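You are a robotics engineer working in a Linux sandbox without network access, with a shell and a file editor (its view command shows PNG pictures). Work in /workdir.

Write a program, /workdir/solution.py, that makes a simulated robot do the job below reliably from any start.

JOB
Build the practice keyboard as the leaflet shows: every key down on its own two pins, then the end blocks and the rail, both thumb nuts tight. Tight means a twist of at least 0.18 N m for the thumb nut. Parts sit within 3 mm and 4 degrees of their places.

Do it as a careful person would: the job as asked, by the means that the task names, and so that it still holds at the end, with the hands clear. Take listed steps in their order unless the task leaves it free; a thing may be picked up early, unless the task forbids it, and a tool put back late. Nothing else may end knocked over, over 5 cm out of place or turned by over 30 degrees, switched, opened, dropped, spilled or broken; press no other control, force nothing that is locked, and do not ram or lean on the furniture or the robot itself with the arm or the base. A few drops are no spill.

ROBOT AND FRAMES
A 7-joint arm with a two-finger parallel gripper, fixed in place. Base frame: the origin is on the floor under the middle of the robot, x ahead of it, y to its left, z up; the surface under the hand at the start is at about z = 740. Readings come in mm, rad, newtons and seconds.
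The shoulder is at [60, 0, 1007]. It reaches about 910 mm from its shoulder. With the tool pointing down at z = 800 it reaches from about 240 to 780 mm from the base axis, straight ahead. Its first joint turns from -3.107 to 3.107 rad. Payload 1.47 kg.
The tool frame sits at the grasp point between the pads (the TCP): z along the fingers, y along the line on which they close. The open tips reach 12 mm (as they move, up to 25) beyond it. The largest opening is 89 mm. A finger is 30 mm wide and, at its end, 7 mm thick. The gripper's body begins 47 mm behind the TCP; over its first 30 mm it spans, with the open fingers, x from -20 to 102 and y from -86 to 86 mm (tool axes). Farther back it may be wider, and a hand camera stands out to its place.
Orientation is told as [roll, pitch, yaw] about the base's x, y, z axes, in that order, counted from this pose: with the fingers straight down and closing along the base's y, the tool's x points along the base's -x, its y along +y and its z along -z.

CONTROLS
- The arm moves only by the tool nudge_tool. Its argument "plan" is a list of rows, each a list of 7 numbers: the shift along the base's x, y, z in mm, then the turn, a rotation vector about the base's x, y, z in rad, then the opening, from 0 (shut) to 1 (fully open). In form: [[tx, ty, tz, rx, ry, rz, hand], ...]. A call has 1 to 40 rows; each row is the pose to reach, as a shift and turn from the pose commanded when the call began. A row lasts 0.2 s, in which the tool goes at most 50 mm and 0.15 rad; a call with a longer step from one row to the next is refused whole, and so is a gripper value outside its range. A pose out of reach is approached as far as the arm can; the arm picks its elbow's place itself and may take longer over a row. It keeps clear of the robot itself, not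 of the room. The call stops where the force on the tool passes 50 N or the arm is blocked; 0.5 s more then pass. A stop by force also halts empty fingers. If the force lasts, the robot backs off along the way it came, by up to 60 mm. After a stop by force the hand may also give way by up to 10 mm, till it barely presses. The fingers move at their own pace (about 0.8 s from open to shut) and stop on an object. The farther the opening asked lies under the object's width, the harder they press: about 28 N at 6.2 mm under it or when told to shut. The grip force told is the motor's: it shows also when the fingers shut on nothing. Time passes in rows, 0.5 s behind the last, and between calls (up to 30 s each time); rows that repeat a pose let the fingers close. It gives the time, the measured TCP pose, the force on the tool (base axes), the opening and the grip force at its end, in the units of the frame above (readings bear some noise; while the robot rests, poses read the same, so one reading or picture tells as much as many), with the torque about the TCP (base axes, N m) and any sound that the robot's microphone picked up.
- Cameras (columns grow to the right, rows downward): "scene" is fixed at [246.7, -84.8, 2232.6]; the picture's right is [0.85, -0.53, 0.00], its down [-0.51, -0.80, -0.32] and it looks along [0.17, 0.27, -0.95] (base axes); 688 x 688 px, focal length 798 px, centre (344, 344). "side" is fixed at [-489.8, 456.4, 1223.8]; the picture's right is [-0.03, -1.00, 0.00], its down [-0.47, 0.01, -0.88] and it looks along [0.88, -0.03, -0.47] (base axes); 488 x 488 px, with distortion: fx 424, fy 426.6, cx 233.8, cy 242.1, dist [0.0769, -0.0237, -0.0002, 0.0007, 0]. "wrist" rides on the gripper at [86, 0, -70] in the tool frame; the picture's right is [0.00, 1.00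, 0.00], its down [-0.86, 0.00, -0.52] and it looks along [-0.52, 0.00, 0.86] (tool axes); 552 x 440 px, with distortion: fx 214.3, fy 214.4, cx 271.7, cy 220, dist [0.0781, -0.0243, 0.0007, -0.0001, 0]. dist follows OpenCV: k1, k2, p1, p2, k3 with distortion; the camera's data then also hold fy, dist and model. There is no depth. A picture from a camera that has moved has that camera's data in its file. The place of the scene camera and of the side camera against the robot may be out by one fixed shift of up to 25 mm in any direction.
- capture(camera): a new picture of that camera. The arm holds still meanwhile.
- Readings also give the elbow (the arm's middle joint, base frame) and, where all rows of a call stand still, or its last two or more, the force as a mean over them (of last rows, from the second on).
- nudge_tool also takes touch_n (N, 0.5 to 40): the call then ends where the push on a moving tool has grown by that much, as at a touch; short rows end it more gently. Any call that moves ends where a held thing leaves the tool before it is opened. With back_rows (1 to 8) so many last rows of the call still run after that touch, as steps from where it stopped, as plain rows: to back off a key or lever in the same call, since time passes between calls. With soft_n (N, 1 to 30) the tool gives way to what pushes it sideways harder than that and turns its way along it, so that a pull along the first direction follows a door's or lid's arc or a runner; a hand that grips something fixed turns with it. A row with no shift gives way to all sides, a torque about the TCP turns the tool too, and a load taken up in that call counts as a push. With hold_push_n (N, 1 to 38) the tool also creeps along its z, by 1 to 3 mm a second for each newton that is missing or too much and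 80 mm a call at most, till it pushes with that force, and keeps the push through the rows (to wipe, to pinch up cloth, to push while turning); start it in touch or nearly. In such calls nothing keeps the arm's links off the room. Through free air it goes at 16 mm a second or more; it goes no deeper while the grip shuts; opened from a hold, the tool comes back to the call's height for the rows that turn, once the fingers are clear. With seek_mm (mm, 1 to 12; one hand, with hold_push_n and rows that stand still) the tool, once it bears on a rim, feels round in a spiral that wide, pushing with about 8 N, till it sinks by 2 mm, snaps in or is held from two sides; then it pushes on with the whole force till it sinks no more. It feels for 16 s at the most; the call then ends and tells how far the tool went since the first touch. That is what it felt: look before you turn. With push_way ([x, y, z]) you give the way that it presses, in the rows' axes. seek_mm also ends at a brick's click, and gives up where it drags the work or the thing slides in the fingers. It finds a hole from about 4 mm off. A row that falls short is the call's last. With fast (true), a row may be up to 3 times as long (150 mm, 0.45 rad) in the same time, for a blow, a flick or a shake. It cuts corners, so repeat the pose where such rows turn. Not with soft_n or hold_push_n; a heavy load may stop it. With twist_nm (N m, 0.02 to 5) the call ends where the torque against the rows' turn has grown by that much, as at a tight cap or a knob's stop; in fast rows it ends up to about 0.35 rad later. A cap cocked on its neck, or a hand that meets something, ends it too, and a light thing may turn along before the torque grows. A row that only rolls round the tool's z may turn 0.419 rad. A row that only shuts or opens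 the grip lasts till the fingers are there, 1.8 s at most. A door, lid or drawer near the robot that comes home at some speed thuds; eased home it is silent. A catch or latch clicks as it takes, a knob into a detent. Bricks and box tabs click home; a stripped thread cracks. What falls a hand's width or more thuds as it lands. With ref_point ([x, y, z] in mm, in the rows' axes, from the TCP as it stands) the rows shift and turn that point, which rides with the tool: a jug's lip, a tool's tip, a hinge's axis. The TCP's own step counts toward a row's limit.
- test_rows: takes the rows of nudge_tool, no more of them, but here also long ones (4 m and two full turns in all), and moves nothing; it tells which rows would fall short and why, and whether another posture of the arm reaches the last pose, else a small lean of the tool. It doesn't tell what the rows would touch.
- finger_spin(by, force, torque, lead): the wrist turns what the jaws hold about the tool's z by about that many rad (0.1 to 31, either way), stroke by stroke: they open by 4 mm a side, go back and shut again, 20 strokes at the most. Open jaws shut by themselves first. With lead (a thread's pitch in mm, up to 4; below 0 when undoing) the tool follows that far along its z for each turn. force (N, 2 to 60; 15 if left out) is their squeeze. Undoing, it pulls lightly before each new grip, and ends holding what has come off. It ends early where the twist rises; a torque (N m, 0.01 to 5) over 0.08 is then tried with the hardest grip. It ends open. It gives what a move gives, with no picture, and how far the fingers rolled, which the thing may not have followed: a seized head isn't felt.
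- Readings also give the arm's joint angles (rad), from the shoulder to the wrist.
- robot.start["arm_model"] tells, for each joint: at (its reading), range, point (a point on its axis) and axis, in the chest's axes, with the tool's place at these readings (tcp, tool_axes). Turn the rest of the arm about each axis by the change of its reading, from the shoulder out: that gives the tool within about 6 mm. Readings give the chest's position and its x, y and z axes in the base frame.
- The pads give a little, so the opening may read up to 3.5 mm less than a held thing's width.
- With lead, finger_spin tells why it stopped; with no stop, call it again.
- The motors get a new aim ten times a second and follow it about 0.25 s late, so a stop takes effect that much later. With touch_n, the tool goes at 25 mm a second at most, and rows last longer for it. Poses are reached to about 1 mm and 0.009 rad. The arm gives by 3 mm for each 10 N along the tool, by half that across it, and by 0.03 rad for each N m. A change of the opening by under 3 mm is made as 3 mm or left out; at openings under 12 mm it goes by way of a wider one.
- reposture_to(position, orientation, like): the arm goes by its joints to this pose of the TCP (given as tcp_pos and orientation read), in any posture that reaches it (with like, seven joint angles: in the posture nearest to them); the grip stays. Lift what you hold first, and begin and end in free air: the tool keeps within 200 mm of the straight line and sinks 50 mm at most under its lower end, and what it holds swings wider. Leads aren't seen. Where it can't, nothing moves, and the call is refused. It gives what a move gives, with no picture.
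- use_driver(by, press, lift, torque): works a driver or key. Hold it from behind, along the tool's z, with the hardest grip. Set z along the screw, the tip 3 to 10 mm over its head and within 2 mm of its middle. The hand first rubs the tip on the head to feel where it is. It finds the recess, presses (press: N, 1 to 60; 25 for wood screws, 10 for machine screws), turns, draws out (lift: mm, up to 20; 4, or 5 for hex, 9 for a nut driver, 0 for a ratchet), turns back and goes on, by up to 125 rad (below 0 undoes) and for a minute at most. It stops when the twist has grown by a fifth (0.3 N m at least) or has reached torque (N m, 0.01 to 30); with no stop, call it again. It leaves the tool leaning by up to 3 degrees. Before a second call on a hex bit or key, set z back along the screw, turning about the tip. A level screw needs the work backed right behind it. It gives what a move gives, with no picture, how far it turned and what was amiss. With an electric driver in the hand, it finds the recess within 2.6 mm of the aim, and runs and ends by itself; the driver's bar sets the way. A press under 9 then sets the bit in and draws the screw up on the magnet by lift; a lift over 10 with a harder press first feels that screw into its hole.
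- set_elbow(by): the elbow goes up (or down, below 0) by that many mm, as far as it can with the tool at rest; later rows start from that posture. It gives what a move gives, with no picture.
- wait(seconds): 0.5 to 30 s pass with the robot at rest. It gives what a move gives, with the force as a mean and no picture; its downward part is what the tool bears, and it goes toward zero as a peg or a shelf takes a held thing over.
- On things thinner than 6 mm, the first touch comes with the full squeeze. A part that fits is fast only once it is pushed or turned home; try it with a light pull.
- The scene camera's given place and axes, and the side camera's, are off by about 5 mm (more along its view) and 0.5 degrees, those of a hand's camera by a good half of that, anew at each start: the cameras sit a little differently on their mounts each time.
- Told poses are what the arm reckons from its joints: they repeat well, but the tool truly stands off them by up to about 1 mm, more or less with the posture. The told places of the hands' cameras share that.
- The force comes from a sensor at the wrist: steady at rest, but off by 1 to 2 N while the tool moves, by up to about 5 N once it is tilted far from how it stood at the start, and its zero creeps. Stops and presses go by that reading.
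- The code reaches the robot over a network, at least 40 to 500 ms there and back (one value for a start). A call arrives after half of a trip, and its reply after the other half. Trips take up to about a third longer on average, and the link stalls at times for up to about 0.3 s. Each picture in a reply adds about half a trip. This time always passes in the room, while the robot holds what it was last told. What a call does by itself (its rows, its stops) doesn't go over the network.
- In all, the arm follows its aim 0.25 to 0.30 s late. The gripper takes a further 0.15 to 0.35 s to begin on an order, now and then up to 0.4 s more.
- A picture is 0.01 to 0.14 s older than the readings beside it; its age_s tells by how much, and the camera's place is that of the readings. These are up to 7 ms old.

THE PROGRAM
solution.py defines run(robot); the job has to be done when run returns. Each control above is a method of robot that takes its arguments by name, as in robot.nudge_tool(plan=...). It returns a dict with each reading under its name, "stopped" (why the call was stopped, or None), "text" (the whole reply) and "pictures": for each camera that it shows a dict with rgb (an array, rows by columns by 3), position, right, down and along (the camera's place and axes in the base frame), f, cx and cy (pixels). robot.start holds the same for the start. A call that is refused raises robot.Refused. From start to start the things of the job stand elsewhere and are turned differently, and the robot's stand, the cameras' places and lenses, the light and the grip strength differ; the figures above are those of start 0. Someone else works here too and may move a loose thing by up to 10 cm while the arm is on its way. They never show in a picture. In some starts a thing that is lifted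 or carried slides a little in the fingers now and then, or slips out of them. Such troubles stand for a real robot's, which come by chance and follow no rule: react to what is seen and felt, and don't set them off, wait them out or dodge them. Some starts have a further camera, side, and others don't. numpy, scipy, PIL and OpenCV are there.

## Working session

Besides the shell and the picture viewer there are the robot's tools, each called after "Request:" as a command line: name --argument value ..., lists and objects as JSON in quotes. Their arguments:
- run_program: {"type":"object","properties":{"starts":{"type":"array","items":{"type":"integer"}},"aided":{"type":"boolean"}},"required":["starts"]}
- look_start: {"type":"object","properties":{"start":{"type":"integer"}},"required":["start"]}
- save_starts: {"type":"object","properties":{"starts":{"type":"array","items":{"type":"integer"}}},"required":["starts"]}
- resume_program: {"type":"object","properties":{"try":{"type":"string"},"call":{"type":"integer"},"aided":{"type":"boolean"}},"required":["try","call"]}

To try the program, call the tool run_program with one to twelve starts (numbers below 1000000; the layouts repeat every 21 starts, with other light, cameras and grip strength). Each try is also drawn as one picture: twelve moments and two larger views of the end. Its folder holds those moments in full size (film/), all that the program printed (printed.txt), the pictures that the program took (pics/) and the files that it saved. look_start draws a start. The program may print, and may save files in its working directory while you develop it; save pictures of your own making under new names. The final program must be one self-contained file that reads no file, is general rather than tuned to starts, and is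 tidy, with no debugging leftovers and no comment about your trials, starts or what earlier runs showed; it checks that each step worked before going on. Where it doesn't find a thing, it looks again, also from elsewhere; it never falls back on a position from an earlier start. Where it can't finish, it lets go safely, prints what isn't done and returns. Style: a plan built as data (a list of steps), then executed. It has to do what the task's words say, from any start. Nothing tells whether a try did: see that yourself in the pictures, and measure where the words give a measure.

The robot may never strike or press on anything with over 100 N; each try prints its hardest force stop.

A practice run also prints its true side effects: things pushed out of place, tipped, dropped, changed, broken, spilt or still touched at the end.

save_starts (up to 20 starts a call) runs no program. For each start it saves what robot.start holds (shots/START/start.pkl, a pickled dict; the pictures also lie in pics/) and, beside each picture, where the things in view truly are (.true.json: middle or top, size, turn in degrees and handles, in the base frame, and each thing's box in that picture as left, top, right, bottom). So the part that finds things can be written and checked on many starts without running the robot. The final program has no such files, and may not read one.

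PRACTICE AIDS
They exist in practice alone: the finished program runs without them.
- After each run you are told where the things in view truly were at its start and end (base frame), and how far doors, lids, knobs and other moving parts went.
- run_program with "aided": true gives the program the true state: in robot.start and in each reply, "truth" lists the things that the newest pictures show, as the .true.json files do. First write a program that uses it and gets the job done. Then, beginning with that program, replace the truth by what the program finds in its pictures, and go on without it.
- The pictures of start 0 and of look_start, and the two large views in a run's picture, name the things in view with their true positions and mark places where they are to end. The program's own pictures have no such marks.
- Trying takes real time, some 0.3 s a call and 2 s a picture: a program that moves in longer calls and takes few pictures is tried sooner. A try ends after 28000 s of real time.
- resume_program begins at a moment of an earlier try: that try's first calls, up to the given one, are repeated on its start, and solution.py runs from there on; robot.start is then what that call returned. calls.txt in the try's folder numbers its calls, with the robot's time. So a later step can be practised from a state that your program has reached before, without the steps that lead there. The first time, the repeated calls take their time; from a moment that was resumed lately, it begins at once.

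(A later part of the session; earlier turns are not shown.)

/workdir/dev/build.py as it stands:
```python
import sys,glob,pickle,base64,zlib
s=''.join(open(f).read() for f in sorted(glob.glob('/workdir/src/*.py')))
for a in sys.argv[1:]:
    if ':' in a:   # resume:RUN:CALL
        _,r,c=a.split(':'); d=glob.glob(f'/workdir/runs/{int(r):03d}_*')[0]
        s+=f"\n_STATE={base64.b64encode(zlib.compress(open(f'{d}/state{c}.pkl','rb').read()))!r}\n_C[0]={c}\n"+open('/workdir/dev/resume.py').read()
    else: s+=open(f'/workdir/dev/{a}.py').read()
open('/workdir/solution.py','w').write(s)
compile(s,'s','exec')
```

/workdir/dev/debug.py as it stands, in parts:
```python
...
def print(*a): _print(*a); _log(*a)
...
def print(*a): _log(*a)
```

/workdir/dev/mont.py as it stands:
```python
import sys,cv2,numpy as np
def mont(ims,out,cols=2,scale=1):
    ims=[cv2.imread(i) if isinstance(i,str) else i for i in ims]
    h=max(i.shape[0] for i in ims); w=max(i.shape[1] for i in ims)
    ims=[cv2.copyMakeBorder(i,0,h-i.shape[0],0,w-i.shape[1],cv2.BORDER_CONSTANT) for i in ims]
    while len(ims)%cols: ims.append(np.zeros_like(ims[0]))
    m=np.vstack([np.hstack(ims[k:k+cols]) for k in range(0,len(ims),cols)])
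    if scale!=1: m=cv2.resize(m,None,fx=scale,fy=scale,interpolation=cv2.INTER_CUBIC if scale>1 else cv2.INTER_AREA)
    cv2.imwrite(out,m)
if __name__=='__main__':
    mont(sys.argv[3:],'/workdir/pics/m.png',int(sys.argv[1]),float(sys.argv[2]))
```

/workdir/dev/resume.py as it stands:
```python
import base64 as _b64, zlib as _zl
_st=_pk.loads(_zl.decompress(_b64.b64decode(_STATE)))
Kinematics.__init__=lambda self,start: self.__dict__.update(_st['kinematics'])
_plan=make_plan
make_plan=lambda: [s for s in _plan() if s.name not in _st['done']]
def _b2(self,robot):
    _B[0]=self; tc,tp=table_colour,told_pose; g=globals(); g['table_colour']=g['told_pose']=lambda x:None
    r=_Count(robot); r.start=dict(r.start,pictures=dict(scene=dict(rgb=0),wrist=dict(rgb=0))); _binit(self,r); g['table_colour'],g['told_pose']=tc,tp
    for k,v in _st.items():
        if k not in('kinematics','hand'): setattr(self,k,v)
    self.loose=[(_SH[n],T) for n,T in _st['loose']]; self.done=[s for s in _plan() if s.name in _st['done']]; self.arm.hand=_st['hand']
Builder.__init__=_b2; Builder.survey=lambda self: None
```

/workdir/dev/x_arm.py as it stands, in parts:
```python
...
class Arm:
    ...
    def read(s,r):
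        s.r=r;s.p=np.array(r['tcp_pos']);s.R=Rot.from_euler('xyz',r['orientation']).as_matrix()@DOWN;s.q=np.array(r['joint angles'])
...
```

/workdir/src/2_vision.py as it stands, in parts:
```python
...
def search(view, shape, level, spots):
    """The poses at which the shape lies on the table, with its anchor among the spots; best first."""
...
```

Request:
run_program --starts '[17,3,7,18]'

```text
start 17: the program ran to its end; ended at 933 s after 512 calls; force stops 0; side effects: none; picture: runs/014_start17/film.png
truly, at the start (base frame, mm): key bed middle [260.0, -421.0, 776.0], turned -132.0 degrees; red dot piano key middle [404.0, -165.0, 750.0], turned 135.0 degrees; orange dot piano key middle [83.0, -623.0, 750.0], turned -32.0 degrees; yellow dot piano key middle [-7.0, -489.0, 750.0], turned -48.0 degrees; green dot piano key middle [626.0, -368.0, 750.0], turned 122.0 degrees; blue dot piano key middle [460.0, -16.0, 750.0], turned 118.0 degrees; purple dot piano key middle [11.0, -538.0, 750.0], turned -47.0 degrees; pink dot piano key middle [452.0, -196.0, 750.0], turned 140.0 degrees; wide red dot piano key middle [153.0, -699.0, 750.0], turned -46.0 degrees; black piano key middle [331.0, -160.0, 755.0], turned -64.0 degrees; black piano key middle [470.0, -328.0, 755.0], turned 174.0 degrees; black piano key middle [-23.0, -443.0, 755.0], turned -41.0 degrees; black piano key middle [132.0, -660.0, 755.0], turned -50.0 degrees; black piano key middle [60.0, -553.0, 755.0], turned -42.0 degrees; end block middle [655.0, -101.0, 755.0], turned -8.0 degrees; end block middle [-82.0, -698.0, 755.0], turned -136.0 degrees
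truly, at the end (base frame, mm): key bed middle [260.0, -421.0, 776.0], turned -133.0 degrees; red dot piano key middle [316.0, -361.0, 772.0], turned -133.0 degrees; orange dot piano key middle [300.0, -378.0, 772.0], turned -133.0 degrees; yellow dot piano key middle [284.0, -395.0, 772.0], turned -133.0 degrees; green dot piano key middle [268.0, -412.0, 772.0], turned -133.0 degrees; blue dot piano key middle [253.0, -429.0, 772.0], turned -133.0 degrees; purple dot piano key middle [236.0, -447.0, 772.0], turned -133.0 degrees; pink dot piano key middle [221.0, -464.0, 772.0], turned -133.0 degrees; wide red dot piano key middle [205.0, -481.0, 772.0], turned -133.0 degrees; black piano key middle [282.0, -436.0, 777.0], turned -133.0 degrees; black piano key middle [329.0, -385.0, 777.0], turned -133.0 degrees; black piano key middle [246.0, -476.0, 777.0], turned -133.0 degrees; black piano key middle [264.0, -456.0, 777.0], turned -133.0 degrees; black piano key middle [310.0, -405.0, 777.0], turned -133.0 degrees; end block middle [186.0, -501.0, 770.0], turned -133.0 degrees; end block middle [334.0, -340.0, 770.0], turned -133.0 degrees

start 3: the program ran to its end; ended at 1242 s after 702 calls; force stops 2, the hardest at 54 N; side effects: none; picture: runs/014_start3/film.png
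truly, at the start (base frame, mm): key bed middle [428.0, 345.0, 776.0], turned -52.0 degrees; red dot piano key middle [142.0, 491.0, 750.0], turned -135.0 degrees; orange dot piano key middle [611.0, 148.0, 750.0], turned 51.0 degrees; yellow dot piano key middle [519.0, 27.0, 750.0], turned 55.0 degrees; green dot piano key middle [258.0, 696.0, 750.0], turned 141.0 degrees; blue dot piano key middle [70.0, 384.0, 750.0], turned -140.0 degrees; purple dot piano key middle [547.0, 87.0, 750.0], turned 49.0 degrees; pink dot piano key middle [195.0, 521.0, 750.0], turned -134.0 degrees; wide red dot piano key middle [709.0, 239.0, 750.0], turned 40.0 degrees; black piano key middle [120.0, 442.0, 755.0], turned -125.0 degrees; black piano key middle [342.0, 582.0, 755.0], turned 62.0 degrees; black piano key middle [429.0, 13.0, 755.0], turned 45.0 degrees; black piano key middle [649.0, 203.0, 755.0], turned 61.0 degrees; black piano key middle [554.0, 143.0, 755.0], turned 45.0 degrees; end block middle [84.0, 706.0, 755.0], turned -161.0 degrees; end block middle [731.0, -30.0, 755.0], turned -154.0 degrees
truly, at the end (base frame, mm): key bed middle [427.0, 346.0, 776.0], turned -52.0 degrees; red dot piano key middle [377.0, 411.0, 772.0], turned -52.0 degrees; orange dot piano key middle [391.0, 393.0, 772.0], turned -52.0 degrees; yellow dot piano key middle [406.0, 374.0, 772.0], turned -52.0 degrees; green dot piano key middle [420.0, 355.0, 772.0], turned -52.0 degrees; blue dot piano key middle [435.0, 337.0, 772.0], turned -52.0 degrees; purple dot piano key middle [449.0, 319.0, 772.0], turned -52.0 degrees; pink dot piano key middle [464.0, 300.0, 772.0], turned -52.0 degrees; wide red dot piano key middle [478.0, 281.0, 772.0], turned -52.0 degrees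; black piano key middle [462.0, 344.0, 777.0], turned -52.0 degrees; black piano key middle [421.0, 397.0, 777.0], turned -52.0 degrees; black piano key middle [479.0, 323.0, 777.0], turned -52.0 degrees; black piano key middle [446.0, 365.0, 777.0], turned -52.0 degrees; black piano key middle [403.0, 420.0, 777.0], turned -52.0 degrees; end block middle [495.0, 259.0, 770.0], turned -52.0 degrees; end block middle [359.0, 433.0, 770.0], turned -52.0 degrees

start 7: the program ran to its end; ended at 924 s after 531 calls; force stops 0; side effects: none; picture: runs/014_start7/film.png
truly, at the start (base frame, mm): key bed middle [460.0, 56.0, 776.0], turned -87.0 degrees; red dot piano key middle [395.0, 332.0, 750.0], turned 178.0 degrees; orange dot piano key middle [495.0, -223.0, 750.0], turned -1.0 degrees; yellow dot piano key middle [333.0, -233.0, 750.0], turned 1.0 degrees; green dot piano key middle [679.0, 326.0, 750.0], turned -103.0 degrees; blue dot piano key middle [279.0, 392.0, 750.0], turned -177.0 degrees; purple dot piano key middle [399.0, -197.0, 750.0], turned 6.0 degrees; pink dot piano key middle [473.0, 304.0, 750.0], turned 163.0 degrees; wide red dot piano key middle [561.0, -372.0, 750.0], turned -97.0 degrees; black piano key middle [354.0, 279.0, 755.0], turned 175.0 degrees; black piano key middle [630.0, 204.0, 755.0], turned -177.0 degrees; black piano key middle [261.0, -233.0, 755.0], turned 0.0 degrees; black piano key middle [627.0, -118.0, 755.0], turned -29.0 degrees; black piano key middle [451.0, -201.0, 755.0], turned -5.0 degrees; end block middle [478.0, 530.0, 755.0], turned -129.0 degrees; end block middle [602.0, -470.0, 755.0], turned 116.0 degrees
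truly, at the end (base frame, mm): key bed middle [460.0, 56.0, 776.0], turned -87.0 degrees; red dot piano key middle [455.0, 139.0, 772.0], turned -87.0 degrees; orange dot piano key middle [456.0, 115.0, 772.0], turned -87.0 degrees; yellow dot piano key middle [458.0, 92.0, 772.0], turned -87.0 degrees; green dot piano key middle [459.0, 68.0, 772.0], turned -87.0 degrees; blue dot piano key middle [460.0, 45.0, 772.0], turned -87.0 degrees; purple dot piano key middle [462.0, 21.0, 772.0], turned -87.0 degrees; pink dot piano key middle [463.0, -2.0, 772.0], turned -87.0 degrees; wide red dot piano key middle [464.0, -26.0, 772.0], turned -86.0 degrees; black piano key middle [485.0, 61.0, 777.0], turned -87.0 degrees; black piano key middle [482.0, 131.0, 777.0], turned -87.0 degrees; black piano key middle [489.0, 7.0, 777.0], turned -87.0 degrees; black piano key middle [484.0, 102.0, 777.0], turned -87.0 degrees; black piano key middle [488.0, 34.0, 777.0], turned -87.0 degrees; end block middle [453.0, 166.0, 770.0], turned -87.0 degrees; end block middle [466.0, -54.0, 770.0], turned -87.0 degrees

start 18: the program crashed; ended at 16 s after 6 calls; force stops 0; side effects: none; picture: runs/014_start18/film.png
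truly, at the start (base frame, mm): key bed middle [475.0, 0.0, 776.0], turned -90.0 degrees; red dot piano key middle [398.0, 293.0, 750.0], turned -179.0 degrees; orange dot piano key middle [518.0, -279.0, 750.0], turned 9.0 degrees; yellow dot piano key middle [349.0, -289.0, 750.0], turned -7.0 degrees; green dot piano key middle [638.0, 318.0, 750.0], turned -8.0 degrees; blue dot piano key middle [269.0, 307.0, 750.0], turned -12.0 degrees; purple dot piano key middle [425.0, -276.0, 750.0], turned 8.0 degrees; pink dot piano key middle [449.0, 281.0, 750.0], turned -177.0 degrees; wide red dot piano key middle [591.0, -285.0, 750.0], turned -7.0 degrees; black piano key middle [346.0, 259.0, 755.0], turned 11.0 degrees; black piano key middle [562.0, 336.0, 755.0], turned 158.0 degrees; black piano key middle [281.0, -216.0, 755.0], turned -2.0 degrees; black piano key middle [590.0, -519.0, 755.0], turned -110.0 degrees; black piano key middle [501.0, -156.0, 755.0], turned -89.0 degrees; end block middle [469.0, 478.0, 755.0], turned 103.0 degrees; end block middle [520.0, -426.0, 755.0], turned -94.0 degrees
truly, at the end (base frame, mm): key bed middle [475.0, 0.0, 776.0], turned -90.0 degrees; red dot piano key middle [398.0, 293.0, 750.0], turned -179.0 degrees; orange dot piano key middle [518.0, -279.0, 750.0], turned 9.0 degrees; yellow dot piano key middle [349.0, -289.0, 750.0], turned -7.0 degrees; green dot piano key middle [638.0, 318.0, 750.0], turned -8.0 degrees; blue dot piano key middle [269.0, 307.0, 750.0], turned -12.0 degrees; purple dot piano key middle [425.0, -276.0, 750.0], turned 8.0 degrees; pink dot piano key middle [449.0, 281.0, 750.0], turned -177.0 degrees; wide red dot piano key middle [591.0, -285.0, 750.0], turned -7.0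 degrees; black piano key middle [346.0, 259.0, 755.0], turned 11.0 degrees; black piano key middle [562.0, 336.0, 755.0], turned 158.0 degrees; black piano key middle [281.0, -216.0, 755.0], turned -2.0 degrees; black piano key middle [590.0, -519.0, 755.0], turned -110.0 degrees; black piano key middle [501.0, -156.0, 755.0], turned -89.0 degrees; end block middle [469.0, 478.0, 755.0], turned 103.0 degrees; end block middle [520.0, -426.0, 755.0], turned -94.0 degrees
Traceback (most recent call last):
  File "solution.py", line 1441, in run
    builder.survey()
    ~~~~~~~~~~~~~~^^
  File "solution.py", line 854, in survey
    self.calibrate_wrist()
    ~~~~~~~~~~~~~~~~~~~~^^
  File "solution.py", line 891, in calibrate_wrist
    self.travel(tool)
    ~~~~~~~~~~~^^^^^^
  File "solution.py", line 1507, in _t2
    c=_C[0]; _tr(self,target); q=self.kinematics.solve(self.arm.aim)
             ~~~^^^^^^^^^^^^^
  File "solution.py", line 1085, in travel
    raise Trouble("the arm does not get there")
<run_path>.Trouble: the arm does not get there
```

```bash
cd /workdir; cat > dev/rep.py <<'E'
import sys,glob,re
for r in sys.argv[1:]:
  r,_,s=r.partition('_')
  for d in sorted(glob.glob(f'/workdir/runs/{int(r):03d}_start{s or "*"}')):
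    L=open(d+'/log.txt').read().split('\n'); print('##',d.split('/')[-1]); cur=last=''; seats=[]; out=[]
    for i,l in enumerate(L):
        if l.startswith('== step'): cur=re.sub(r'== step (.*) call (\d+).*',r'\1@\2',l); last=l; n=0
        elif l.startswith('   seat'): seats.append('/'.join(l.split()[-3:]))
        elif 'reached' in l:
            w=l.split()
            if float(w[1])>float(w[5])+2.5 or w[3]!='0': out.append((cur,f'reached {w[1]} k{w[3]}'))
        elif re.search('TROUBLE|SLID|NOT IN|reposture|Not done|NOTE',l): out.append((cur,re.sub(r'reposture.*','reposture',l.strip())[:170]))
        elif l.startswith('      !') and not re.search("press_home|'lower'|tighten",l): out.append((cur,l.strip()[:200]))
        elif 'view' in l and re.search('lay_down|find_bed|sightings',l): out.append((cur,' '.join(l.split()[1:3])))
    prev=None
    for c,t in out:
        print(('\n  '+c+':' if c!=prev else ' |'),t,end=''); prev=c
    print('\n  seats',' '.join(seats)); print('  last',last)
E
sed -i "s|def rundir(r): .*|def rundir(r): r,_,s=str(r).partition('_'); return glob.glob(f'/workdir/runs/{int(r):03d}_start{s or \"*\"}')[0]|" dev/show.py
sed -i "s|_,r,c=a.split(':'); d=.*|_,r,c=a.split(':'); r,_,st=r.partition('_'); d=glob.glob(f'/workdir/runs/{int(r):03d}_start{st or \"*\"}')[0]|" dev/build.py
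python3 dev/rep.py 14; cat runs/014_start18/log.txt | cut -c1-250; ls -la --time-style=full-iso runs/014_*/log.txt runs/014_*/v001.pkl; du -sh runs; df -h /workdir | tail -1
```

```text
## 014_start17

  : reposture
  key C@17: ! 88.2 call 42 ['feel_to', '_f2'] stopped in row 12: touch [] [ 318.8 -356.9  806.4] [-0.3, 0.2, 0.2] 0.0
  key D@43: ! 132.2 call 66 ['feel_to', '_f2'] stopped in row 12: touch [] [ 300.5 -378.4  806.4] [-0.3, -0.1, 0.1] 0.0
  key E@67: ! 161.4 call 84 ['feel_to', '_f2'] stopped in row 11: touch [] [ 281.  -399.2  815.8] [-0.3, 0.3, -0.6] 12.8 | reached 42.9 k0 | reached 22.8 k1 | ! 185.6 call 97 ['feel_to', '_f2'] stopped in row 12: touch [] [ 280.6 -398.7  806.5] [-0.7, -0.4, 0.3] 0.0
  key F@98: ! 234.9 call 123 ['feel_to', '_f2'] stopped in row 12: touch [] [ 271.9 -408.8  806.4] [-0.4, -0.2, 0.5] 0.0
  key G@124: 34 sightings | ! 282.8 call 149 ['feel_to', '_f2'] stopped in row 12: touch [] [ 253.8 -428.1  806.2] [-0.7, 0.5, 1.1] 0.0
  key A@150: ! 326.7 call 173 ['feel_to', '_f2'] stopped in row 12: touch [] [ 235.1 -448.   806.3] [-0.7, -0.2, 0.9] 0.0
  key B@174: ! 370.2 call 197 ['feel_to', '_f2'] stopped in row 12: touch [] [ 217.2 -468.4  806.3] [-0.4, 0.2, 1.2] 0.0
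  key high C@198: 56 lay_down | 57 lay_down | SLID [0.1, -2.5, 3.0] [-0.057, 0.002, 0.002] opening 22.4 view 57 | 58 lay_down | ! 451.1 call 244 ['feel_to', '_f2'] stopped in row 12: touch [] [ 206.1 -481.5  806.5] [-0.7, -0.3, 0.1] 0.0
  key C sharp@245: ! 493.9 call 269 ['feel_to', '_f2'] stopped in row 12: touch [] [ 329.7 -385.1  817.5] [-1.1, 0.5, 1.9] 0.0
  key D sharp@270: SLID [0.0, 1.6, -0.4] [0.048, 0.001, -0.002] opening 12.0 view 75 | ! 542.9 call 295 ['feel_to', '_f2'] stopped in row 12: touch [] [ 310.5 -406.2  817.3] [-0.9, 0.0, 0.2] 0.0
  key F sharp@296: ! 584.6 call 319 ['feel_to', '_f2'] stopped in row 12: touch [] [ 282.6 -436.8  817.1] [-0.6, 0.1, 0.0] 0.0
  key G sharp@320: SLID [-0.1, 0.1, 1.6] [-0.012, -0.0, -0.003] opening 12.0 view 86 | ! 630.7 call 343 ['feel_to', '_f2'] stopped in row 12: touch [] [ 264.6 -456.7  817.3] [-0.7, 0.0, -0.1] 0.0
  key A sharp@344: ! 673.5 call 367 ['feel_to', '_f2'] stopped in row 12: touch [] [ 246.1 -476.   817.3] [-0.7, 0.2, 0.0] 0.0
  left end block@368: reposture | ! 730.8 call 396 ['feel_to', '_f2'] stopped in row 12: touch [] [ 334.8 -339.9  810.4] [-0.7, 0.0, 0.0] 0.0
  right end block@397: reposture | ! 779.6 call 422 ['feel_to', '_f2'] stopped in row 22: touch [] [ 179.2 -495.3  840.3] [0.9, -1.9, -1.4] 30.0 | reached 53.4 k0 | reached 21.3 k1 | ! 807.1 call 434 ['feel_to', '_f2'] stopped in row 12: touch [] [ 185.8 -501.3  810.1] [-0.3, -0.1, -0.1] 0.0
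  rail@435: ! 850.7 call 460 ['feel_to', '_f2'] stopped in row 12: touch [] [ 303.7 -459.9  822.2] [-0.7, -0.3, 0.1] 0.0
  left thumb nut@461: ! 878.6 call 478 ['feel_to', '_f2'] stopped in row 10: touch [] [ 377.6 -378.5  831.3] [0.0, 0.2, -2.0] 25.2 | ! 890.0 call 485 ['feel_to', '_f2'] stopped in row 10: touch [] [ 377.6 -378.5  842.1] [-1.2, 0.5, 0.5] 0.0 | ! 891.6 call 486 ['feel_to', '_f2'] stopped in row 4: touch [] [ 377.7 -378.4  842.1] [-1.1, 0.0, 0.6] 0.0 | NOT IN PLACE left thumb nut
  right thumb nut@487: ! 917.5 call 503 ['feel_to', '_f2'] stopped in row 10: touch [] [ 228.1 -540.4  831.8] [-0.8, 0.6, -1.6] 25.6 | ! 929.2 call 510 ['feel_to', '_f2'] stopped in row 10: touch [] [ 227.3 -541.2  842.3] [-0.7, 0.0, 0.6] 0.0 | ! 931.0 call 511 ['feel_to', '_f2'] stopped in row 4: touch [] [ 227.4 -541.2  842.3] [-0.6, -0.1, 0.2] 0.0 | NOT IN PLACE right thumb nut
  seats 0.52/0.98/0.9 0.47/0.98/1.2 0.57/0.96/1.0 0.46/0.97/0.8 0.82/0.99/0.5 0.11/0.98/0.5 0.75/0.99/0.4 0.51/0.99/0.8 0.22/0.87/0.4 0.77/0.89/0.1 0.31/0.85/0.3 1.1/0.76/0.2 0.72/0.78/0.4 1.05/0.83/1.0 1.43/0.65/0.8 0.94/0.87/1.2 3.01/0.73/7.0 2.43/0.71/7.1
  last == step right thumb nut call 487 t 893.0 real 751
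## 014_start18

  : ! 13.9 call 4 ['travel', '_t2']  ["out of reach, approached as far as the arm can: row 3 (row 3: the arm would meet the robot's body; short by 21.0 mm and 0.0 rad)"] [348.5 247.8 938.6] [-0.1, 0.2, -0 | ! 15.0 call 5 ['travel', '_t2']  ["out of reach, approached as far as the arm can: row 1 (row 1: the arm would meet the robot's body; short by 30.0 mm and 0.0 rad)"] [348.5 247.8 937.8] [-0.2, 0.0, -0 | ! 16.0 call 6 ['travel', '_t2']  ["out of reach, approached as far as the arm can: row 1 (row 1: the arm would meet the robot's body; short by 30.0 mm and 0.0 rad)"] [348.6 247.9 936.9] [-0.1, -0.1, - | TROUBLE ('the arm does not get there',) 16.0 call 6
  seats 
  last 
## 014_start3

  key C@15: ! 84.1 call 38 ['feel_to', '_f2'] stopped in row 12: touch [] [374.9 414.  806. ] [0.1, 0.0, 0.1] 0.0
  key D@39: ! 128.1 call 62 ['feel_to', '_f2'] stopped in row 12: touch [] [392.2 391.6 806.2] [0.0, -0.2, 0.5] 0.0
  key E@63: ! 174.5 call 87 ['feel_to', '_f2'] stopped in row 12: touch [] [409.6 370.  806.1] [0.0, -0.3, 0.9] 0.0
  key F@88: SLID [-0.1, -3.8, 2.0] [-0.047, -0.0, -0.003] opening 11.9 view 29 | 30 lay_down | 31 lay_down | ! 255.6 call 130 ['feel_to', '_f2'] stopped in row 12: touch [] [418.2 358.7 806.1] [0.1, -0.1, 0.9] 0.0
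  key G@131: TROUBLE ('it is no longer where it was seen',) 264.9 call 136 | ! 312.7 call 163 ['feel_to', '_f2'] stopped in row 12: touch [] [433.9 337.8 806.2] [-0.1, -0.4, 2.2] 0.0
  key A@164: ! 359.0 call 188 ['feel_to', '_f2'] stopped in row 12: touch [] [449.9 316.2 805.8] [0.0, -0.2, 1.2] 0.0
  key B@189: ! 405.2 call 214 ['feel_to', '_f2'] stopped in row 12: touch [] [466.7 294.9 805.8] [-0.3, -0.2, 1.9] 0.0
  key high C@215: ! 450.4 call 240 ['feel_to', '_f2'] stopped in row 12: touch [] [477.6 280.2 805.9] [0.2, -0.1, 1.4] 0.0
  key C sharp@241: SLID [-0.3, 0.4, -6.6] [-0.018, -0.0, 0.003] opening 10.4 view 67 | ! 479.8 call 258 ['feel_to', '_f2'] stopped in row 9: touch [] [395.7 413.1 832.2] [-0.2, 0.0, 0.6] 10.4 | reached 44.9 k0 | ! 492.5 call 265 ['feel_to', '_f2'] stopped in row 25: touch [] [395.4 412.5 812.6] [-0.3, 0.2, 2.0] 10.4 | reached 25.6 k1 | reached 24.7 k2 | ! 519.5 call 280 ['feel_to', '_f2'] stopped in row 12: touch [] [404.6 419.1 816.9] [-0.4, 0.2, 1.4] 0.0
  key D sharp@281: ! 563.1 call 304 ['feel_to', '_f2'] stopped in row 12: touch [] [422.1 397.5 817. ] [-0.2, 0.3, 1.4] 0.0
  key F sharp@305: ! 609.4 call 329 ['feel_to', '_f2'] stopped in row 12: touch [] [447.  364.1 816.7] [-0.2, 0.4, 1.1] 0.0
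  key G sharp@330: SLID [-0.2, 1.0, 1.7] [0.018, -0.0, -0.003] opening 11.9 view 88 | ! 655.0 call 353 ['feel_to', '_f2'] stopped in row 12: touch [] [463.5 343.4 817. ] [-0.5, 0.3, 1.0] 0.0
  key A sharp@354: ! 700.5 call 379 ['feel_to', '_f2'] stopped in row 12: touch [] [479.5 321.6 816.9] [-0.6, 0.4, 1.9] 0.0
  left end block@380: ! 755.8 call 406 ['feel_to', '_f2'] stopped in row 12: touch [] [359.6 433.  809.8] [-0.3, 0.5, 1.1] 0.0
  right end block@407: 108 lay_down | 109 lay_down | ! 822.0 call 440 ['travel', '_t2'] stopped in row 9: the held thing left the tool ['heard: thud'] [311.6 528.3 876.3] [-1.0, 0.3, 1.3] 0.0 | TROUBLE ('the way was cut short: stopped in row 9: the held thing left the tool; the commanded pose is now the measured one',) 822.0 call 440 | 113 sightings | 114 sightings | ! 892.0 call 472 ['feel_to', '_f2'] stopped in row 12: touch [] [495.1 257.7 810.1] [-0.2, 0.2, 1.2] 0.0
  rail@473: SLID [0.1, 16.0, -0.8] [0.009, 0.0, -0.0] opening 22.0 view 126 | ! 930.4 call 495 ['feel_to', '_f2'] stopped in row 8: touch [] [471.  384.4 839.9] [-0.3, 0.1, 1.6] 22.0 | reached 71.2 k0 | ! 944.2 call 504 ['feel_to', '_f2'] stopped in row 21: touch [] [472.  383.6 825.6] [-0.4, 0.0, 1.2] 22.0 | reached 56.4 k1 | SLID [0.0, -0.0, -0.0] [-0.087, 0.0, 0.001] opening 22.0 view 130 | ! 954.0 call 511 ['feel_to', '_f2'] stopped in row 10: touch [] [471.9 381.6 839.2] [1.0, -1.6, 2.9] 22.0 | reached 69.8 k2 | ! 961.8 call 517 ['feel_to', '_f2'] stopped in row 9: touch [] [472.2 383.7 839.2] [-0.2, 0.0, 2.8] 22.0 | reached 70.0 k3 | ! 973.3 call 524 ['feel_to', '_f2'] stopped in row 21: touch [] [473.  381.3 824.6] [-0.1, 0.6, 2.0] 22.0 | reached 55.2 k4 | SLID [-0.1, 0.2, 0.2] [-0.076, -0.0, -0.0] opening 22.0 view 133 | ! 981.9 call 529 ['feel_to', '_f2'] stopped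 in row 15: touch [] [472.7 380.  832.2] [0.2, 0.3, 1.1] 22.0 | reached 63.0 k5 | SLID [0.0, 5.2, 1.8] [-0.046, -0.0, -0.001] opening 22.0 view 134 | ! 997.4 call 539 ['feel_to', '_f2'] stopped in row 19: touch [] [479.7 375.8 824.6] [-0.3, 0.9, 3.4] 22.0 | reached 57.4 k6 | SLID [0.0, 6.5, -2.1] [-0.09, -0.0, -0.001] opening 22.0 view 135 | reached 56.0 k7 | ! 1027.9 call 559 ['feel_to', '_f2'] stopped in row 9: touch [] [473.7 381.6 833.9] [-0.7, 0.2, 1.8] 0.0 | ! 1029.7 call 560 ['feel_to', '_f2'] stopped in row 5: touch [] [473.5 381.6 833.9] [-0.9, 0.0, 2.3] 0.0 | NOT IN PLACE rail
  left thumb nut@561: ! 1066.9 call 584 ['feel_to', '_f2'] stopped in row 10: touch [] [404.9 467.9 841.8] [-0.8, 0.2, 2.2] 0.0 | ! 1068.6 call 585 ['feel_to', '_f2'] stopped in row 4: touch [] [405.2 468.1 841.9] [-0.6, -0.3, 2.1] 0.0 | NOT IN PLACE left thumb nut
  right thumb nut@586: ! 1099.0 call 608 ['move', 'settle'] stopped in row 2: the force on the tool passed its limit at 54 N (the readings are from after the stop) ['stops so far: 1, the hardest at 54 N'] [544.1 296.3 848.6 | TROUBLE ('a move was stopped: stopped in row 2: the force on the tool passed its limit at 54 N (the readings are from after the stop); the commanded pose is now the measu | ! 1100.4 call 609 ['move', 'rise_to']  ['stops so far: 1, the hardest at 54 N'] [544.5 296.1 873.5] [0.1, 0.2, 0.9] 25.2 | 150 lay_down | ! 1103.0 call 611 ['travel', '_t2']  ['stops so far: 1, the hardest at 54 N'] [577.5 231.8 873.4] [0.1, 0.1, 0.9] 25.2 | 151 lay_down | SLID [0.1, -3.4, 0.0] [0.0, 0.0, -0.0] opening 25.2 view 151 | ! 1105.0 call 613 ['travel', '_t2']  ['stops so far: 1, the hardest at 54 N'] [581.1 233.5 873.6] [0.0, 0.2, 0.9] 25.2 | ! 1109.0 call 614 ['feel_to', '_f2'] stopped in row 15: touch ['stops so far: 1, the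 hardest at 54 N'] [580.6 233.4 806.4] [0.1, -0.2, 2.0] 25.2 | ! 1111.0 call 615 ['move', 'lay_down']  ['stops so far: 1, the hardest at 54 N'] [580.6 234.1 873.9] [0.0, 0.0, 0.8] 25.2 | ! 1112.7 call 616 ['travel', '_t2']  ['stops so far: 1, the hardest at 54 N'] [636.7 217.8 873.2] [0.0, -0.1, 0.9] 25.2 | 152 lay_down | ! 1114.7 call 618 ['travel', '_t2']  ['stops so far: 1, the hardest at 54 N'] [644.3 217.3 873.4] [0.1, 0.1, 0.9] 25.2 | ! 1118.5 call 619 ['feel_to', '_f2']  ['stops so far: 1, the hardest at 54 N'] [644.3 218.  802.7] [0.1, 0.0, 0.9] 25.2 | ! 1121.7 call 620 ['feel_to', '_f2']  ['stops so far: 1, the hardest at 54 N'] [644.7 218.1 766.6] [0.1, 0.1, 1.0] 25.2 | ! 1123.3 call 621 ['jaws', 'lay_down']  ['stops so far: 1, the hardest at 54 N'] [644.8 218.2 766.9] [-0.1, 0.2, 1.3] 37.1 | ! 1126.0 call 622 ['move', 'lay_down']  ['stops so far: 1, the hardest at 54 N'] [644.7 217.4 873.8] [-0.2, 0.0, 1.1] 37.1 | ! 1127.6 call 623 ['jaws', 'recover']  ['stops so far: 1, the hardest at 54 N'] [644.6 218.4 874. ] [-0.1, 0.0, 1.1] 49.3 | ! 1129.2 call 624 ['move', 'recover']  ['stops so far: 1, the hardest at 54 N'] [644.7 217.5 873.3] [-0.1, 0.1, 1.2] 49.0 | ! 1131.2 call 625 ['travel', '_t2']  ['stops so far: 1, the hardest at 54 N'] [640.1 216.2 874.4] [-0.1, 0.2, 1.2] 88.9 | ! 1134.1 call 627 ['travel', '_t2']  ['stops so far: 1, the hardest at 54 N'] [643.3 217.8 874.6] [-0.1, 0.0, 1.2] 36.7 | ! 1135.5 call 628 ['move', 'take']  ['stops so far: 1, the hardest at 54 N'] [643.3 217.5 803.3] [-0.2, 0.2, 1.7] 36.7 | ! 1137.0 call 630 ['move', 'take']  ['stops so far: 1, the hardest at 54 N'] [643.6 217.3 800.8] [-0.3, 0.1, 1.4] 36.7 | ! 1139.2 call 631 ['feel_to', '_f2']  ['stops so far: 1, the hardest at 54 N'] [643.5 217.3 768. ] [-0.1, 0.2, 1.4] 36.7 | ! 1141.0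 call 632 ['jaws', 'take']  ['stops so far: 1, the hardest at 54 N'] [643.5 217.1 768.3] [-0.1, 0.1, 1.7] 24.1 | ! 1142.4 call 633 ['move', 'take']  ['stops so far: 1, the hardest at 54 N'] [643.  217.  777.8] [-0.3, 0.1, 0.8] 24.1 | ! 1144.0 call 634 ['move', 'take']  ['stops so far: 1, the hardest at 54 N'] [642.8 217.4 873.1] [-0.2, 0.4, 0.7] 24.1 | ! 1146.5 call 636 ['travel', '_t2']  ['stops so far: 1, the hardest at 54 N'] [540.3 294.  854.3] [-0.4, 0.0, 1.1] 24.1 | ! 1148.3 call 638 ['move', 'hover']  ['stops so far: 1, the hardest at 54 N'] [542.3 294.5 853.1] [-2.2, -1.7, 12.8] 24.1 | ! 1150.0 call 640 ['move', 'hover']  ['stops so far: 1, the hardest at 54 N'] [543.5 296.  851.4] [-1.5, -0.5, 21.6] 24.1 | SLID [-0.2, -0.4, 1.2] [-0.065, -0.001, 0.0] opening 24.1 view 158 | ! 1151.6 call 642 ['move', 'hover']  ['stops so far: 1, the hardest at 54 N'] [541.8 294.5 851.3] [-3.6, -0.8, 32.4] 24.5 | ! 1153.5 call 644 ['move', 'settle']  ['stops so far: 1, the hardest at 54 N'] [541.9 292.8 848.9] [-4.4, -3.1, 41.3] 24.1 | ! 1154.7 call 645 ['move', 'settle']  ['stops so far: 1, the hardest at 54 N'] [542.1 293.6 848.7] [-6.2, -4.8, 49.1] 24.1 | ! 1155.8 call 646 ['move', 'settle'] stopped in row 2: the force on the tool passed its limit at 52 N (the readings are from after the stop) ['stops so far: 2, the hardest at 54 N'] [542.  293.5 849.1 | TROUBLE ('a move was stopped: stopped in row 2: the force on the tool passed its limit at 52 N (the readings are from after the stop); the commanded pose is now the measu | ! 1157.2 call 647 ['move', 'rise_to']  ['stops so far: 2, the hardest at 54 N'] [542.5 294.  873.2] [-0.3, 0.0, 0.8] 24.1 | 160 lay_down | ! 1159.8 call 649 ['travel', '_t2']  ['stops so far: 2, the hardest at 54 N'] [591.7 239.2 872.9] [-0.3, 0.2, 1.0] 24.1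 | 161 lay_down | SLID [0.5, -3.1, -0.0] [-0.0, 0.0, -0.0] opening 24.1 view 161 | ! 1162.0 call 651 ['travel', '_t2']  ['stops so far: 2, the hardest at 54 N'] [593.7 241.2 873.4] [-0.7, 0.3, 1.4] 24.1 | ! 1165.8 call 652 ['feel_to', '_f2']  ['stops so far: 2, the hardest at 54 N'] [594.1 241.6 801.1] [-0.2, 0.2, 1.0] 24.1 | ! 1169.0 call 653 ['feel_to', '_f2']  ['stops so far: 2, the hardest at 54 N'] [594.2 240.6 766.1] [1.0, -0.8, 2.1] 24.1 | ! 1170.6 call 654 ['jaws', 'lay_down']  ['stops so far: 2, the hardest at 54 N'] [594.1 240.9 766.5] [0.7, -0.3, 2.6] 36.0 | ! 1173.0 call 655 ['move', 'lay_down']  ['stops so far: 2, the hardest at 54 N'] [593.9 240.7 874. ] [-0.2, 0.2, 1.6] 36.0 | ! 1174.6 call 656 ['jaws', 'recover']  ['stops so far: 2, the hardest at 54 N'] [593.8 240.8 874. ] [-0.2, 0.2, 1.4] 47.9 | ! 1176.2 call 657 ['move', 'recover']  ['stops so far: 2, the hardest at 54 N'] [593.7 240.6 873.8] [-0.1, 0.1, 1.5] 47.9 | ! 1178.2 call 658 ['travel', '_t2']  ['stops so far: 2, the hardest at 54 N'] [592.4 240.  873.9] [-0.2, 0.2, 1.4] 88.9 | ! 1180.9 call 660 ['travel', '_t2']  ['stops so far: 2, the hardest at 54 N'] [595.  241.1 873.9] [-0.3, 0.2, 1.4] 36.4 | ! 1182.3 call 661 ['move', 'take']  ['stops so far: 2, the hardest at 54 N'] [595.5 240.5 803.1] [-0.3, 0.6, 1.8] 36.4 | ! 1183.8 call 663 ['move', 'take']  ['stops so far: 2, the hardest at 54 N'] [595.8 241.4 800.8] [-0.2, 0.2, 1.5] 36.4 | ! 1186.0 call 664 ['feel_to', '_f2']  ['stops so far: 2, the hardest at 54 N'] [595.3 240.7 767.9] [0.4, 0.0, 2.4] 36.4 | ! 1187.6 call 665 ['jaws', 'take']  ['stops so far: 2, the hardest at 54 N'] [595.3 240.6 768.5] [0.8, -0.3, 3.0] 24.1 | ! 1189.0 call 666 ['move', 'take']  ['stops so far: 2, the hardest at 54 N'] [595.4 241.6 777.9] [-0.6, 0.8, 1.6] 24.1 | !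 1190.9 call 667 ['move', 'take']  ['stops so far: 2, the hardest at 54 N'] [595.6 241.8 873.9] [-0.3, 0.6, 1.1] 24.1 | ! 1193.1 call 669 ['travel', '_t2']  ['stops so far: 2, the hardest at 54 N'] [540.8 294.5 855.3] [-0.2, 0.4, 1.2] 24.1 | ! 1194.9 call 671 ['move', 'hover']  ['stops so far: 2, the hardest at 54 N'] [542.5 293.7 852.6] [-3.1, -2.2, 13.1] 24.1 | ! 1196.8 call 673 ['move', 'settle']  ['stops so far: 2, the hardest at 54 N'] [544.3 295.3 851.4] [1.4, -0.6, 20.1] 24.1 | ! 1198.0 call 674 ['move', 'settle']  ['stops so far: 2, the hardest at 54 N'] [542.9 294.8 848.6] [2.5, -0.3, 25.4] 24.1 | ! 1199.2 call 675 ['move', 'settle']  ['stops so far: 2, the hardest at 54 N'] [542.8 294.6 848.6] [5.4, 1.8, 28.1] 24.1 | ! 1200.4 call 676 ['move', 'settle']  ['stops so far: 2, the hardest at 54 N'] [542.6 294.9 848.6] [6.5, 1.1, 33.0] 24.1 | ! 1201.5 call 677 ['move', 'settle']  ['stops so far: 2, the hardest at 54 N'] [542.2 294.5 848.7] [7.7, 1.5, 38.4] 24.1 | ! 1202.7 call 678 ['move', 'settle']  ['stops so far: 2, the hardest at 54 N'] [542.1 294.3 848.7] [7.6, 1.7, 43.4] 24.1 | ! 1204.4 call 679 ['move', 'settle'] stopped in row 2: the arm was blocked ['stops so far: 3, the hardest at 54 N'] [542.2 294.8 848.9] [-0.9, 0.0, 3.1] 24.1 | TROUBLE ('a move was stopped: stopped in row 2: the arm was blocked; the commanded pose is now the measured one',) 1204.4 call 679 | ! 1205.8 call 680 ['move', 'rise_to']  ['stops so far: 3, the hardest at 54 N'] [541.7 294.3 873.3] [0.0, 0.6, 0.9] 24.1 | 167 lay_down | ! 1208.5 call 682 ['travel', '_t2']  ['stops so far: 3, the hardest at 54 N'] [575.5 231.6 873.4] [-0.1, 0.4, 1.0] 24.1 | 168 lay_down | SLID [0.0, -4.3, 0.0] [0.0, 0.0, -0.0] opening 24.1 view 168 | ! 1210.4 call 684 ['travel', '_t2']  ['stops so far: 3, the hardest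 at 54 N'] [580.2 234.2 873.4] [-0.2, 0.5, 1.1] 24.1 | ! 1214.2 call 685 ['feel_to', '_f2']  ['stops so far: 3, the hardest at 54 N'] [580.  233.5 803.5] [-0.1, 0.5, 1.1] 24.1 | ! 1217.6 call 686 ['feel_to', '_f2'] stopped in row 13: touch ['stops so far: 3, the hardest at 54 N'] [580.3 233.6 774. ] [0.0, 0.0, 1.5] 24.1 | ! 1219.2 call 687 ['jaws', 'lay_down']  ['stops so far: 3, the hardest at 54 N'] [580.4 233.7 774.7] [1.3, -0.1, 2.5] 36.0 | ! 1221.6 call 688 ['move', 'lay_down']  ['stops so far: 3, the hardest at 54 N'] [579.1 233.  874.4] [-0.3, 0.4, 1.4] 36.0 | ! 1223.2 call 689 ['jaws', 'recover']  ['stops so far: 3, the hardest at 54 N'] [579.4 233.1 874.8] [-0.1, 0.3, 1.4] 47.9 | ! 1224.8 call 690 ['move', 'recover']  ['stops so far: 3, the hardest at 54 N'] [578.7 233.8 874.7] [0.0, 0.2, 1.5] 47.9 | ! 1226.8 call 691 ['travel', '_t2']  ['stops so far: 3, the hardest at 54 N'] [575.6 232.4 873.6] [-0.2, 0.4, 1.4] 88.9 | ! 1229.3 call 693 ['travel', '_t2']  ['stops so far: 3, the hardest at 54 N'] [580.3 233.6 873.9] [-0.1, 0.2, 1.5] 36.7 | ! 1230.7 call 694 ['move', 'take']  ['stops so far: 3, the hardest at 54 N'] [579.9 233.1 802.9] [-0.3, 0.4, 1.5] 36.7 | ! 1232.2 call 696 ['move', 'take']  ['stops so far: 3, the hardest at 54 N'] [579.7 233.3 801. ] [0.0, 0.4, 1.5] 36.7 | ! 1234.5 call 697 ['feel_to', '_f2']  ['stops so far: 3, the hardest at 54 N'] [581.1 231.  768.7] [2.0, -1.2, 3.0] 36.4 | ! 1236.0 call 698 ['jaws', 'take']  ['stops so far: 3, the hardest at 54 N'] [579.8 233.  768.6] [-0.4, 1.3, 3.5] 24.1 | ! 1237.4 call 699 ['move', 'take']  ['stops so far: 3, the hardest at 54 N'] [579.8 232.5 778. ] [-0.1, 0.4, 1.1] 24.1 | ! 1238.9 call 700 ['move', 'take'] stopped in row 4: the held thing left the tool ['stops so far: 3, the hardest at 54 N'] [579.1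 232.9 859.4] [-0.1, 0.2, 1.4] 0.0 | TROUBLE ('a move was stopped: stopped in row 4: the held thing left the tool; the commanded pose is now the measured one',) 1238.9 call 700 | ! 1240.5 call 701 ['jaws', 'recover']  ['stops so far: 3, the hardest at 54 N'] [579.4 233.  859.6] [-0.1, 0.3, 1.3] 11.9 | ! 1241.9 call 702 ['move', 'recover']  ['stops so far: 3, the hardest at 54 N'] [579.1 233.  874. ] [0.0, 0.3, 1.5] 11.9
  seats 0.62/1.0/0.1 0.79/0.97/0.9 0.39/0.98/0.8 0.63/0.93/0.8 0.57/1.0/0.9 0.54/1.0/0.3 0.79/1.0/0.5 0.84/0.94/0.4 0.83/0.82/-0.3 0.63/0.87/-0.2 0.19/0.81/-0.1 0.84/0.78/0.2 0.37/0.87/0.0 0.68/0.71/0.0 1.66/0.61/1.0 2.35/0.47/12.5 2.57/0.92/6.2
  last == step right thumb nut call 586 t 1070.0 real 925
## 014_start7

  : reposture
  key C@16: SLID [-0.1, 0.2, -9.7] [0.0, -0.001, 0.002] opening 12.9 view 10 | ! 85.3 call 43 ['feel_to', '_f2'] stopped in row 12: touch [] [455.1 142.5 806.4] [0.2, -0.1, 0.1] 0.0
  key D@44: ! 126.6 call 67 ['feel_to', '_f2'] stopped in row 12: touch [] [457.  115.  806.4] [-0.1, -0.7, 0.2] 0.0
  key E@68: ! 169.6 call 92 ['feel_to', '_f2'] stopped in row 12: touch [] [458.5  86.7 806.6] [0.7, -0.6, -0.8] 0.0
  key F@93: ! 212.3 call 119 ['feel_to', '_f2'] stopped in row 12: touch [] [459.3  73.5 806.1] [-0.3, -0.2, -0.3] 0.0
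  key G@120: ! 258.6 call 146 ['feel_to', '_f2'] stopped in row 12: touch [] [460.9  46.3 806.6] [-0.7, -0.2, 3.7] 0.0
  key A@147: ! 301.1 call 171 ['feel_to', '_f2'] stopped in row 12: touch [] [462.4  19.6 806.6] [0.2, 0.0, -0.8] 0.0
  key B@172: ! 347.2 call 198 ['feel_to', '_f2'] stopped in row 12: touch [] [464.   -7.3 806.3] [-0.1, 0.3, 1.2] 0.0
  key high C@199: 50 sightings | ! 388.8 call 223 ['feel_to', '_f2'] stopped in row 12: touch [] [464.5 -25.5 806.4] [0.7, 0.3, -0.4] 0.0
  key C sharp@224: ! 430.4 call 248 ['feel_to', '_f2'] stopped in row 12: touch [] [482.3 130.7 817.4] [0.8, 0.4, -0.3] 0.0
  key D sharp@249: ! 471.9 call 273 ['feel_to', '_f2'] stopped in row 12: touch [] [484.2 102.7 817.4] [0.4, 0.7, -0.1] 0.0
  key F sharp@274: ! 513.1 call 297 ['feel_to', '_f2'] stopped in row 12: touch [] [486.2  60.9 817.5] [0.4, 0.3, -0.2] 0.0
  key G sharp@298: ! 555.8 call 323 ['feel_to', '_f2'] stopped in row 12: touch [] [487.8  34.2 817.6] [0.5, 0.2, -0.3] 0.0
  key A sharp@324: ! 596.5 call 347 ['feel_to', '_f2'] stopped in row 12: touch [] [489.5   7.  817.4] [0.4, 0.2, -0.2] 0.0
  left end block@348: ! 650.5 call 374 ['feel_to', '_f2'] stopped in row 12: touch [] [453.1 166.9 810.2] [0.5, 0.5, -0.3] 0.0
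  right end block@375: ! 671.9 call 385 ['move', 'take'] stopped in row 5: the held thing left the tool [] [ 564.3 -489.4  875.6] [0.5, 0.6, -0.5] 0.0 | TROUBLE ('a move was stopped: stopped in row 5: the held thing left the tool; the commanded pose is now the measured one',) 671.9 call 385 | 96 sightings | 97 sightings | reposture | 101 lay_down | 102 lay_down | SLID [-0.0, -0.5, -1.7] [-0.024, 0.0, 0.001] opening 30.0 view 106 | ! 773.1 call 435 ['feel_to', '_f2'] stopped in row 12: touch [] [465.6 -53.6 810.5] [0.8, 0.9, -1.0] 0.0
  rail@436: ! 817.1 call 460 ['feel_to', '_f2'] stopped in row 12: touch [] [518.   60.  822.2] [0.5, 0.0, -0.2] 0.0
  left thumb nut@461: ! 840.7 call 477 ['feel_to', '_f2'] stopped in row 9: touch [] [512.  169.5 838.4] [0.1, 0.1, -1.3] 24.0 | reached 69.1 k0 | reached 64.0 k1 | ! 858.3 call 489 ['feel_to', '_f2'] stopped in row 10: touch [] [511.7 169.2 842.4] [0.0, 0.2, 0.1] 0.0 | ! 859.8 call 490 ['feel_to', '_f2'] stopped in row 4: touch [] [512.1 169.6 842.1] [0.2, 0.1, 0.1] 0.0 | NOT IN PLACE left thumb nut
  right thumb nut@491: ! 877.4 call 501 ['move', 'take'] stopped in row 5: the held thing left the tool [] [ 286.7 -364.2  872.1] [0.6, 0.6, -0.3] 0.0 | TROUBLE ('a move was stopped: stopped in row 5: the held thing left the tool; the commanded pose is now the measured one',) 877.4 call 501 | 124 sightings | SLID [-0.2, -2.4, -4.7] [-0.004, -0.001, -0.0] opening 24.9 view 127 | ! 923.1 call 530 ['feel_to', '_f2'] stopped in row 12: touch [] [524.1 -50.7 836.4] [0.6, 0.1, 0.1] 0.0
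  seats 0.21/0.97/0.4 0.61/1.0/-0.0 0.24/0.97/0.5 0.39/0.97/-0.0 0.55/0.99/0.3 0.84/1.0/0.4 0.54/1.0/0.1 0.69/0.98/0.1 0.28/0.86/-0.3 0.82/0.81/-0.1 0.32/0.89/0.3 0.77/0.88/0.2 0.77/0.92/-0.0 1.21/0.79/0.2 1.07/0.56/0.9 0.8/0.85/0.5 3.4/1.0/5.9 2.01/0.79/0.6
  last == step right thumb nut call 491 t 861.1 real 697
    view 1 survey t 0.0 call 1
      travel 1 [0.71, 380.0, 1050.0, 0.0, -0.0, 0.45] dq [1.3, 2.4, -2.4, -0.1, 1.4, 1.2, -1.0]
    view 2 survey t 10.5 call 3
      ! 13.9 call 4 ['travel', '_t2']  ["out of reach, approached as far as the arm can: row 3 (row 3: the arm would meet the robot's body; short by 21.0 mm and 0.0 rad)"] [348.5 247.8 938.6] [-0.1, 0.2, -0.5] 88.7
      ! 15.0 call 5 ['travel', '_t2']  ["out of reach, approached as far as the arm can: row 1 (row 1: the arm would meet the robot's body; short by 30.0 mm and 0.0 rad)"] [348.5 247.8 937.8] [-0.2, 0.0, -0.4] 88.7
      ! 16.0 call 6 ['travel', '_t2']  ["out of reach, approached as far as the arm can: row 1 (row 1: the arm would meet the robot's body; short by 30.0 mm and 0.0 rad)"] [348.6 247.9 936.9] [-0.1, -0.1, -0.1] 88.7
      TROUBLE ('the arm does not get there',) 16.0 call 6
-rw-r--r-- 1 agent agent  44629 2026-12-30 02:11:08.979169602 +0000 runs/014_start17/log.txt
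-rw-r--r-- 1 agent agent 261919 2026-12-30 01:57:57.114983652 +0000 runs/014_start17/v001.pkl
-rw-r--r-- 1 agent agent    863 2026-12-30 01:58:10.146984202 +0000 runs/014_start18/log.txt
-rw-r--r-- 1 agent agent 203154 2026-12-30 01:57:58.002208872 +0000 runs/014_start18/v001.pkl
-rw-r--r-- 1 agent agent  68175 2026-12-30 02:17:59.635034372 +0000 runs/014_start3/log.txt
-rw-r--r-- 1 agent agent 195776 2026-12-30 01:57:58.011201858 +0000 runs/014_start3/v001.pkl
-rw-r--r-- 1 agent agent  39713 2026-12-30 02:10:31.319015463 +0000 runs/014_start7/log.txt
-rw-r--r-- 1 agent agent 256679 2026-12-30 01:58:27.800757715 +0000 runs/014_start7/v001.pkl
545M	runs
/dev/vda        252G  2.2G   80G   3% /
```

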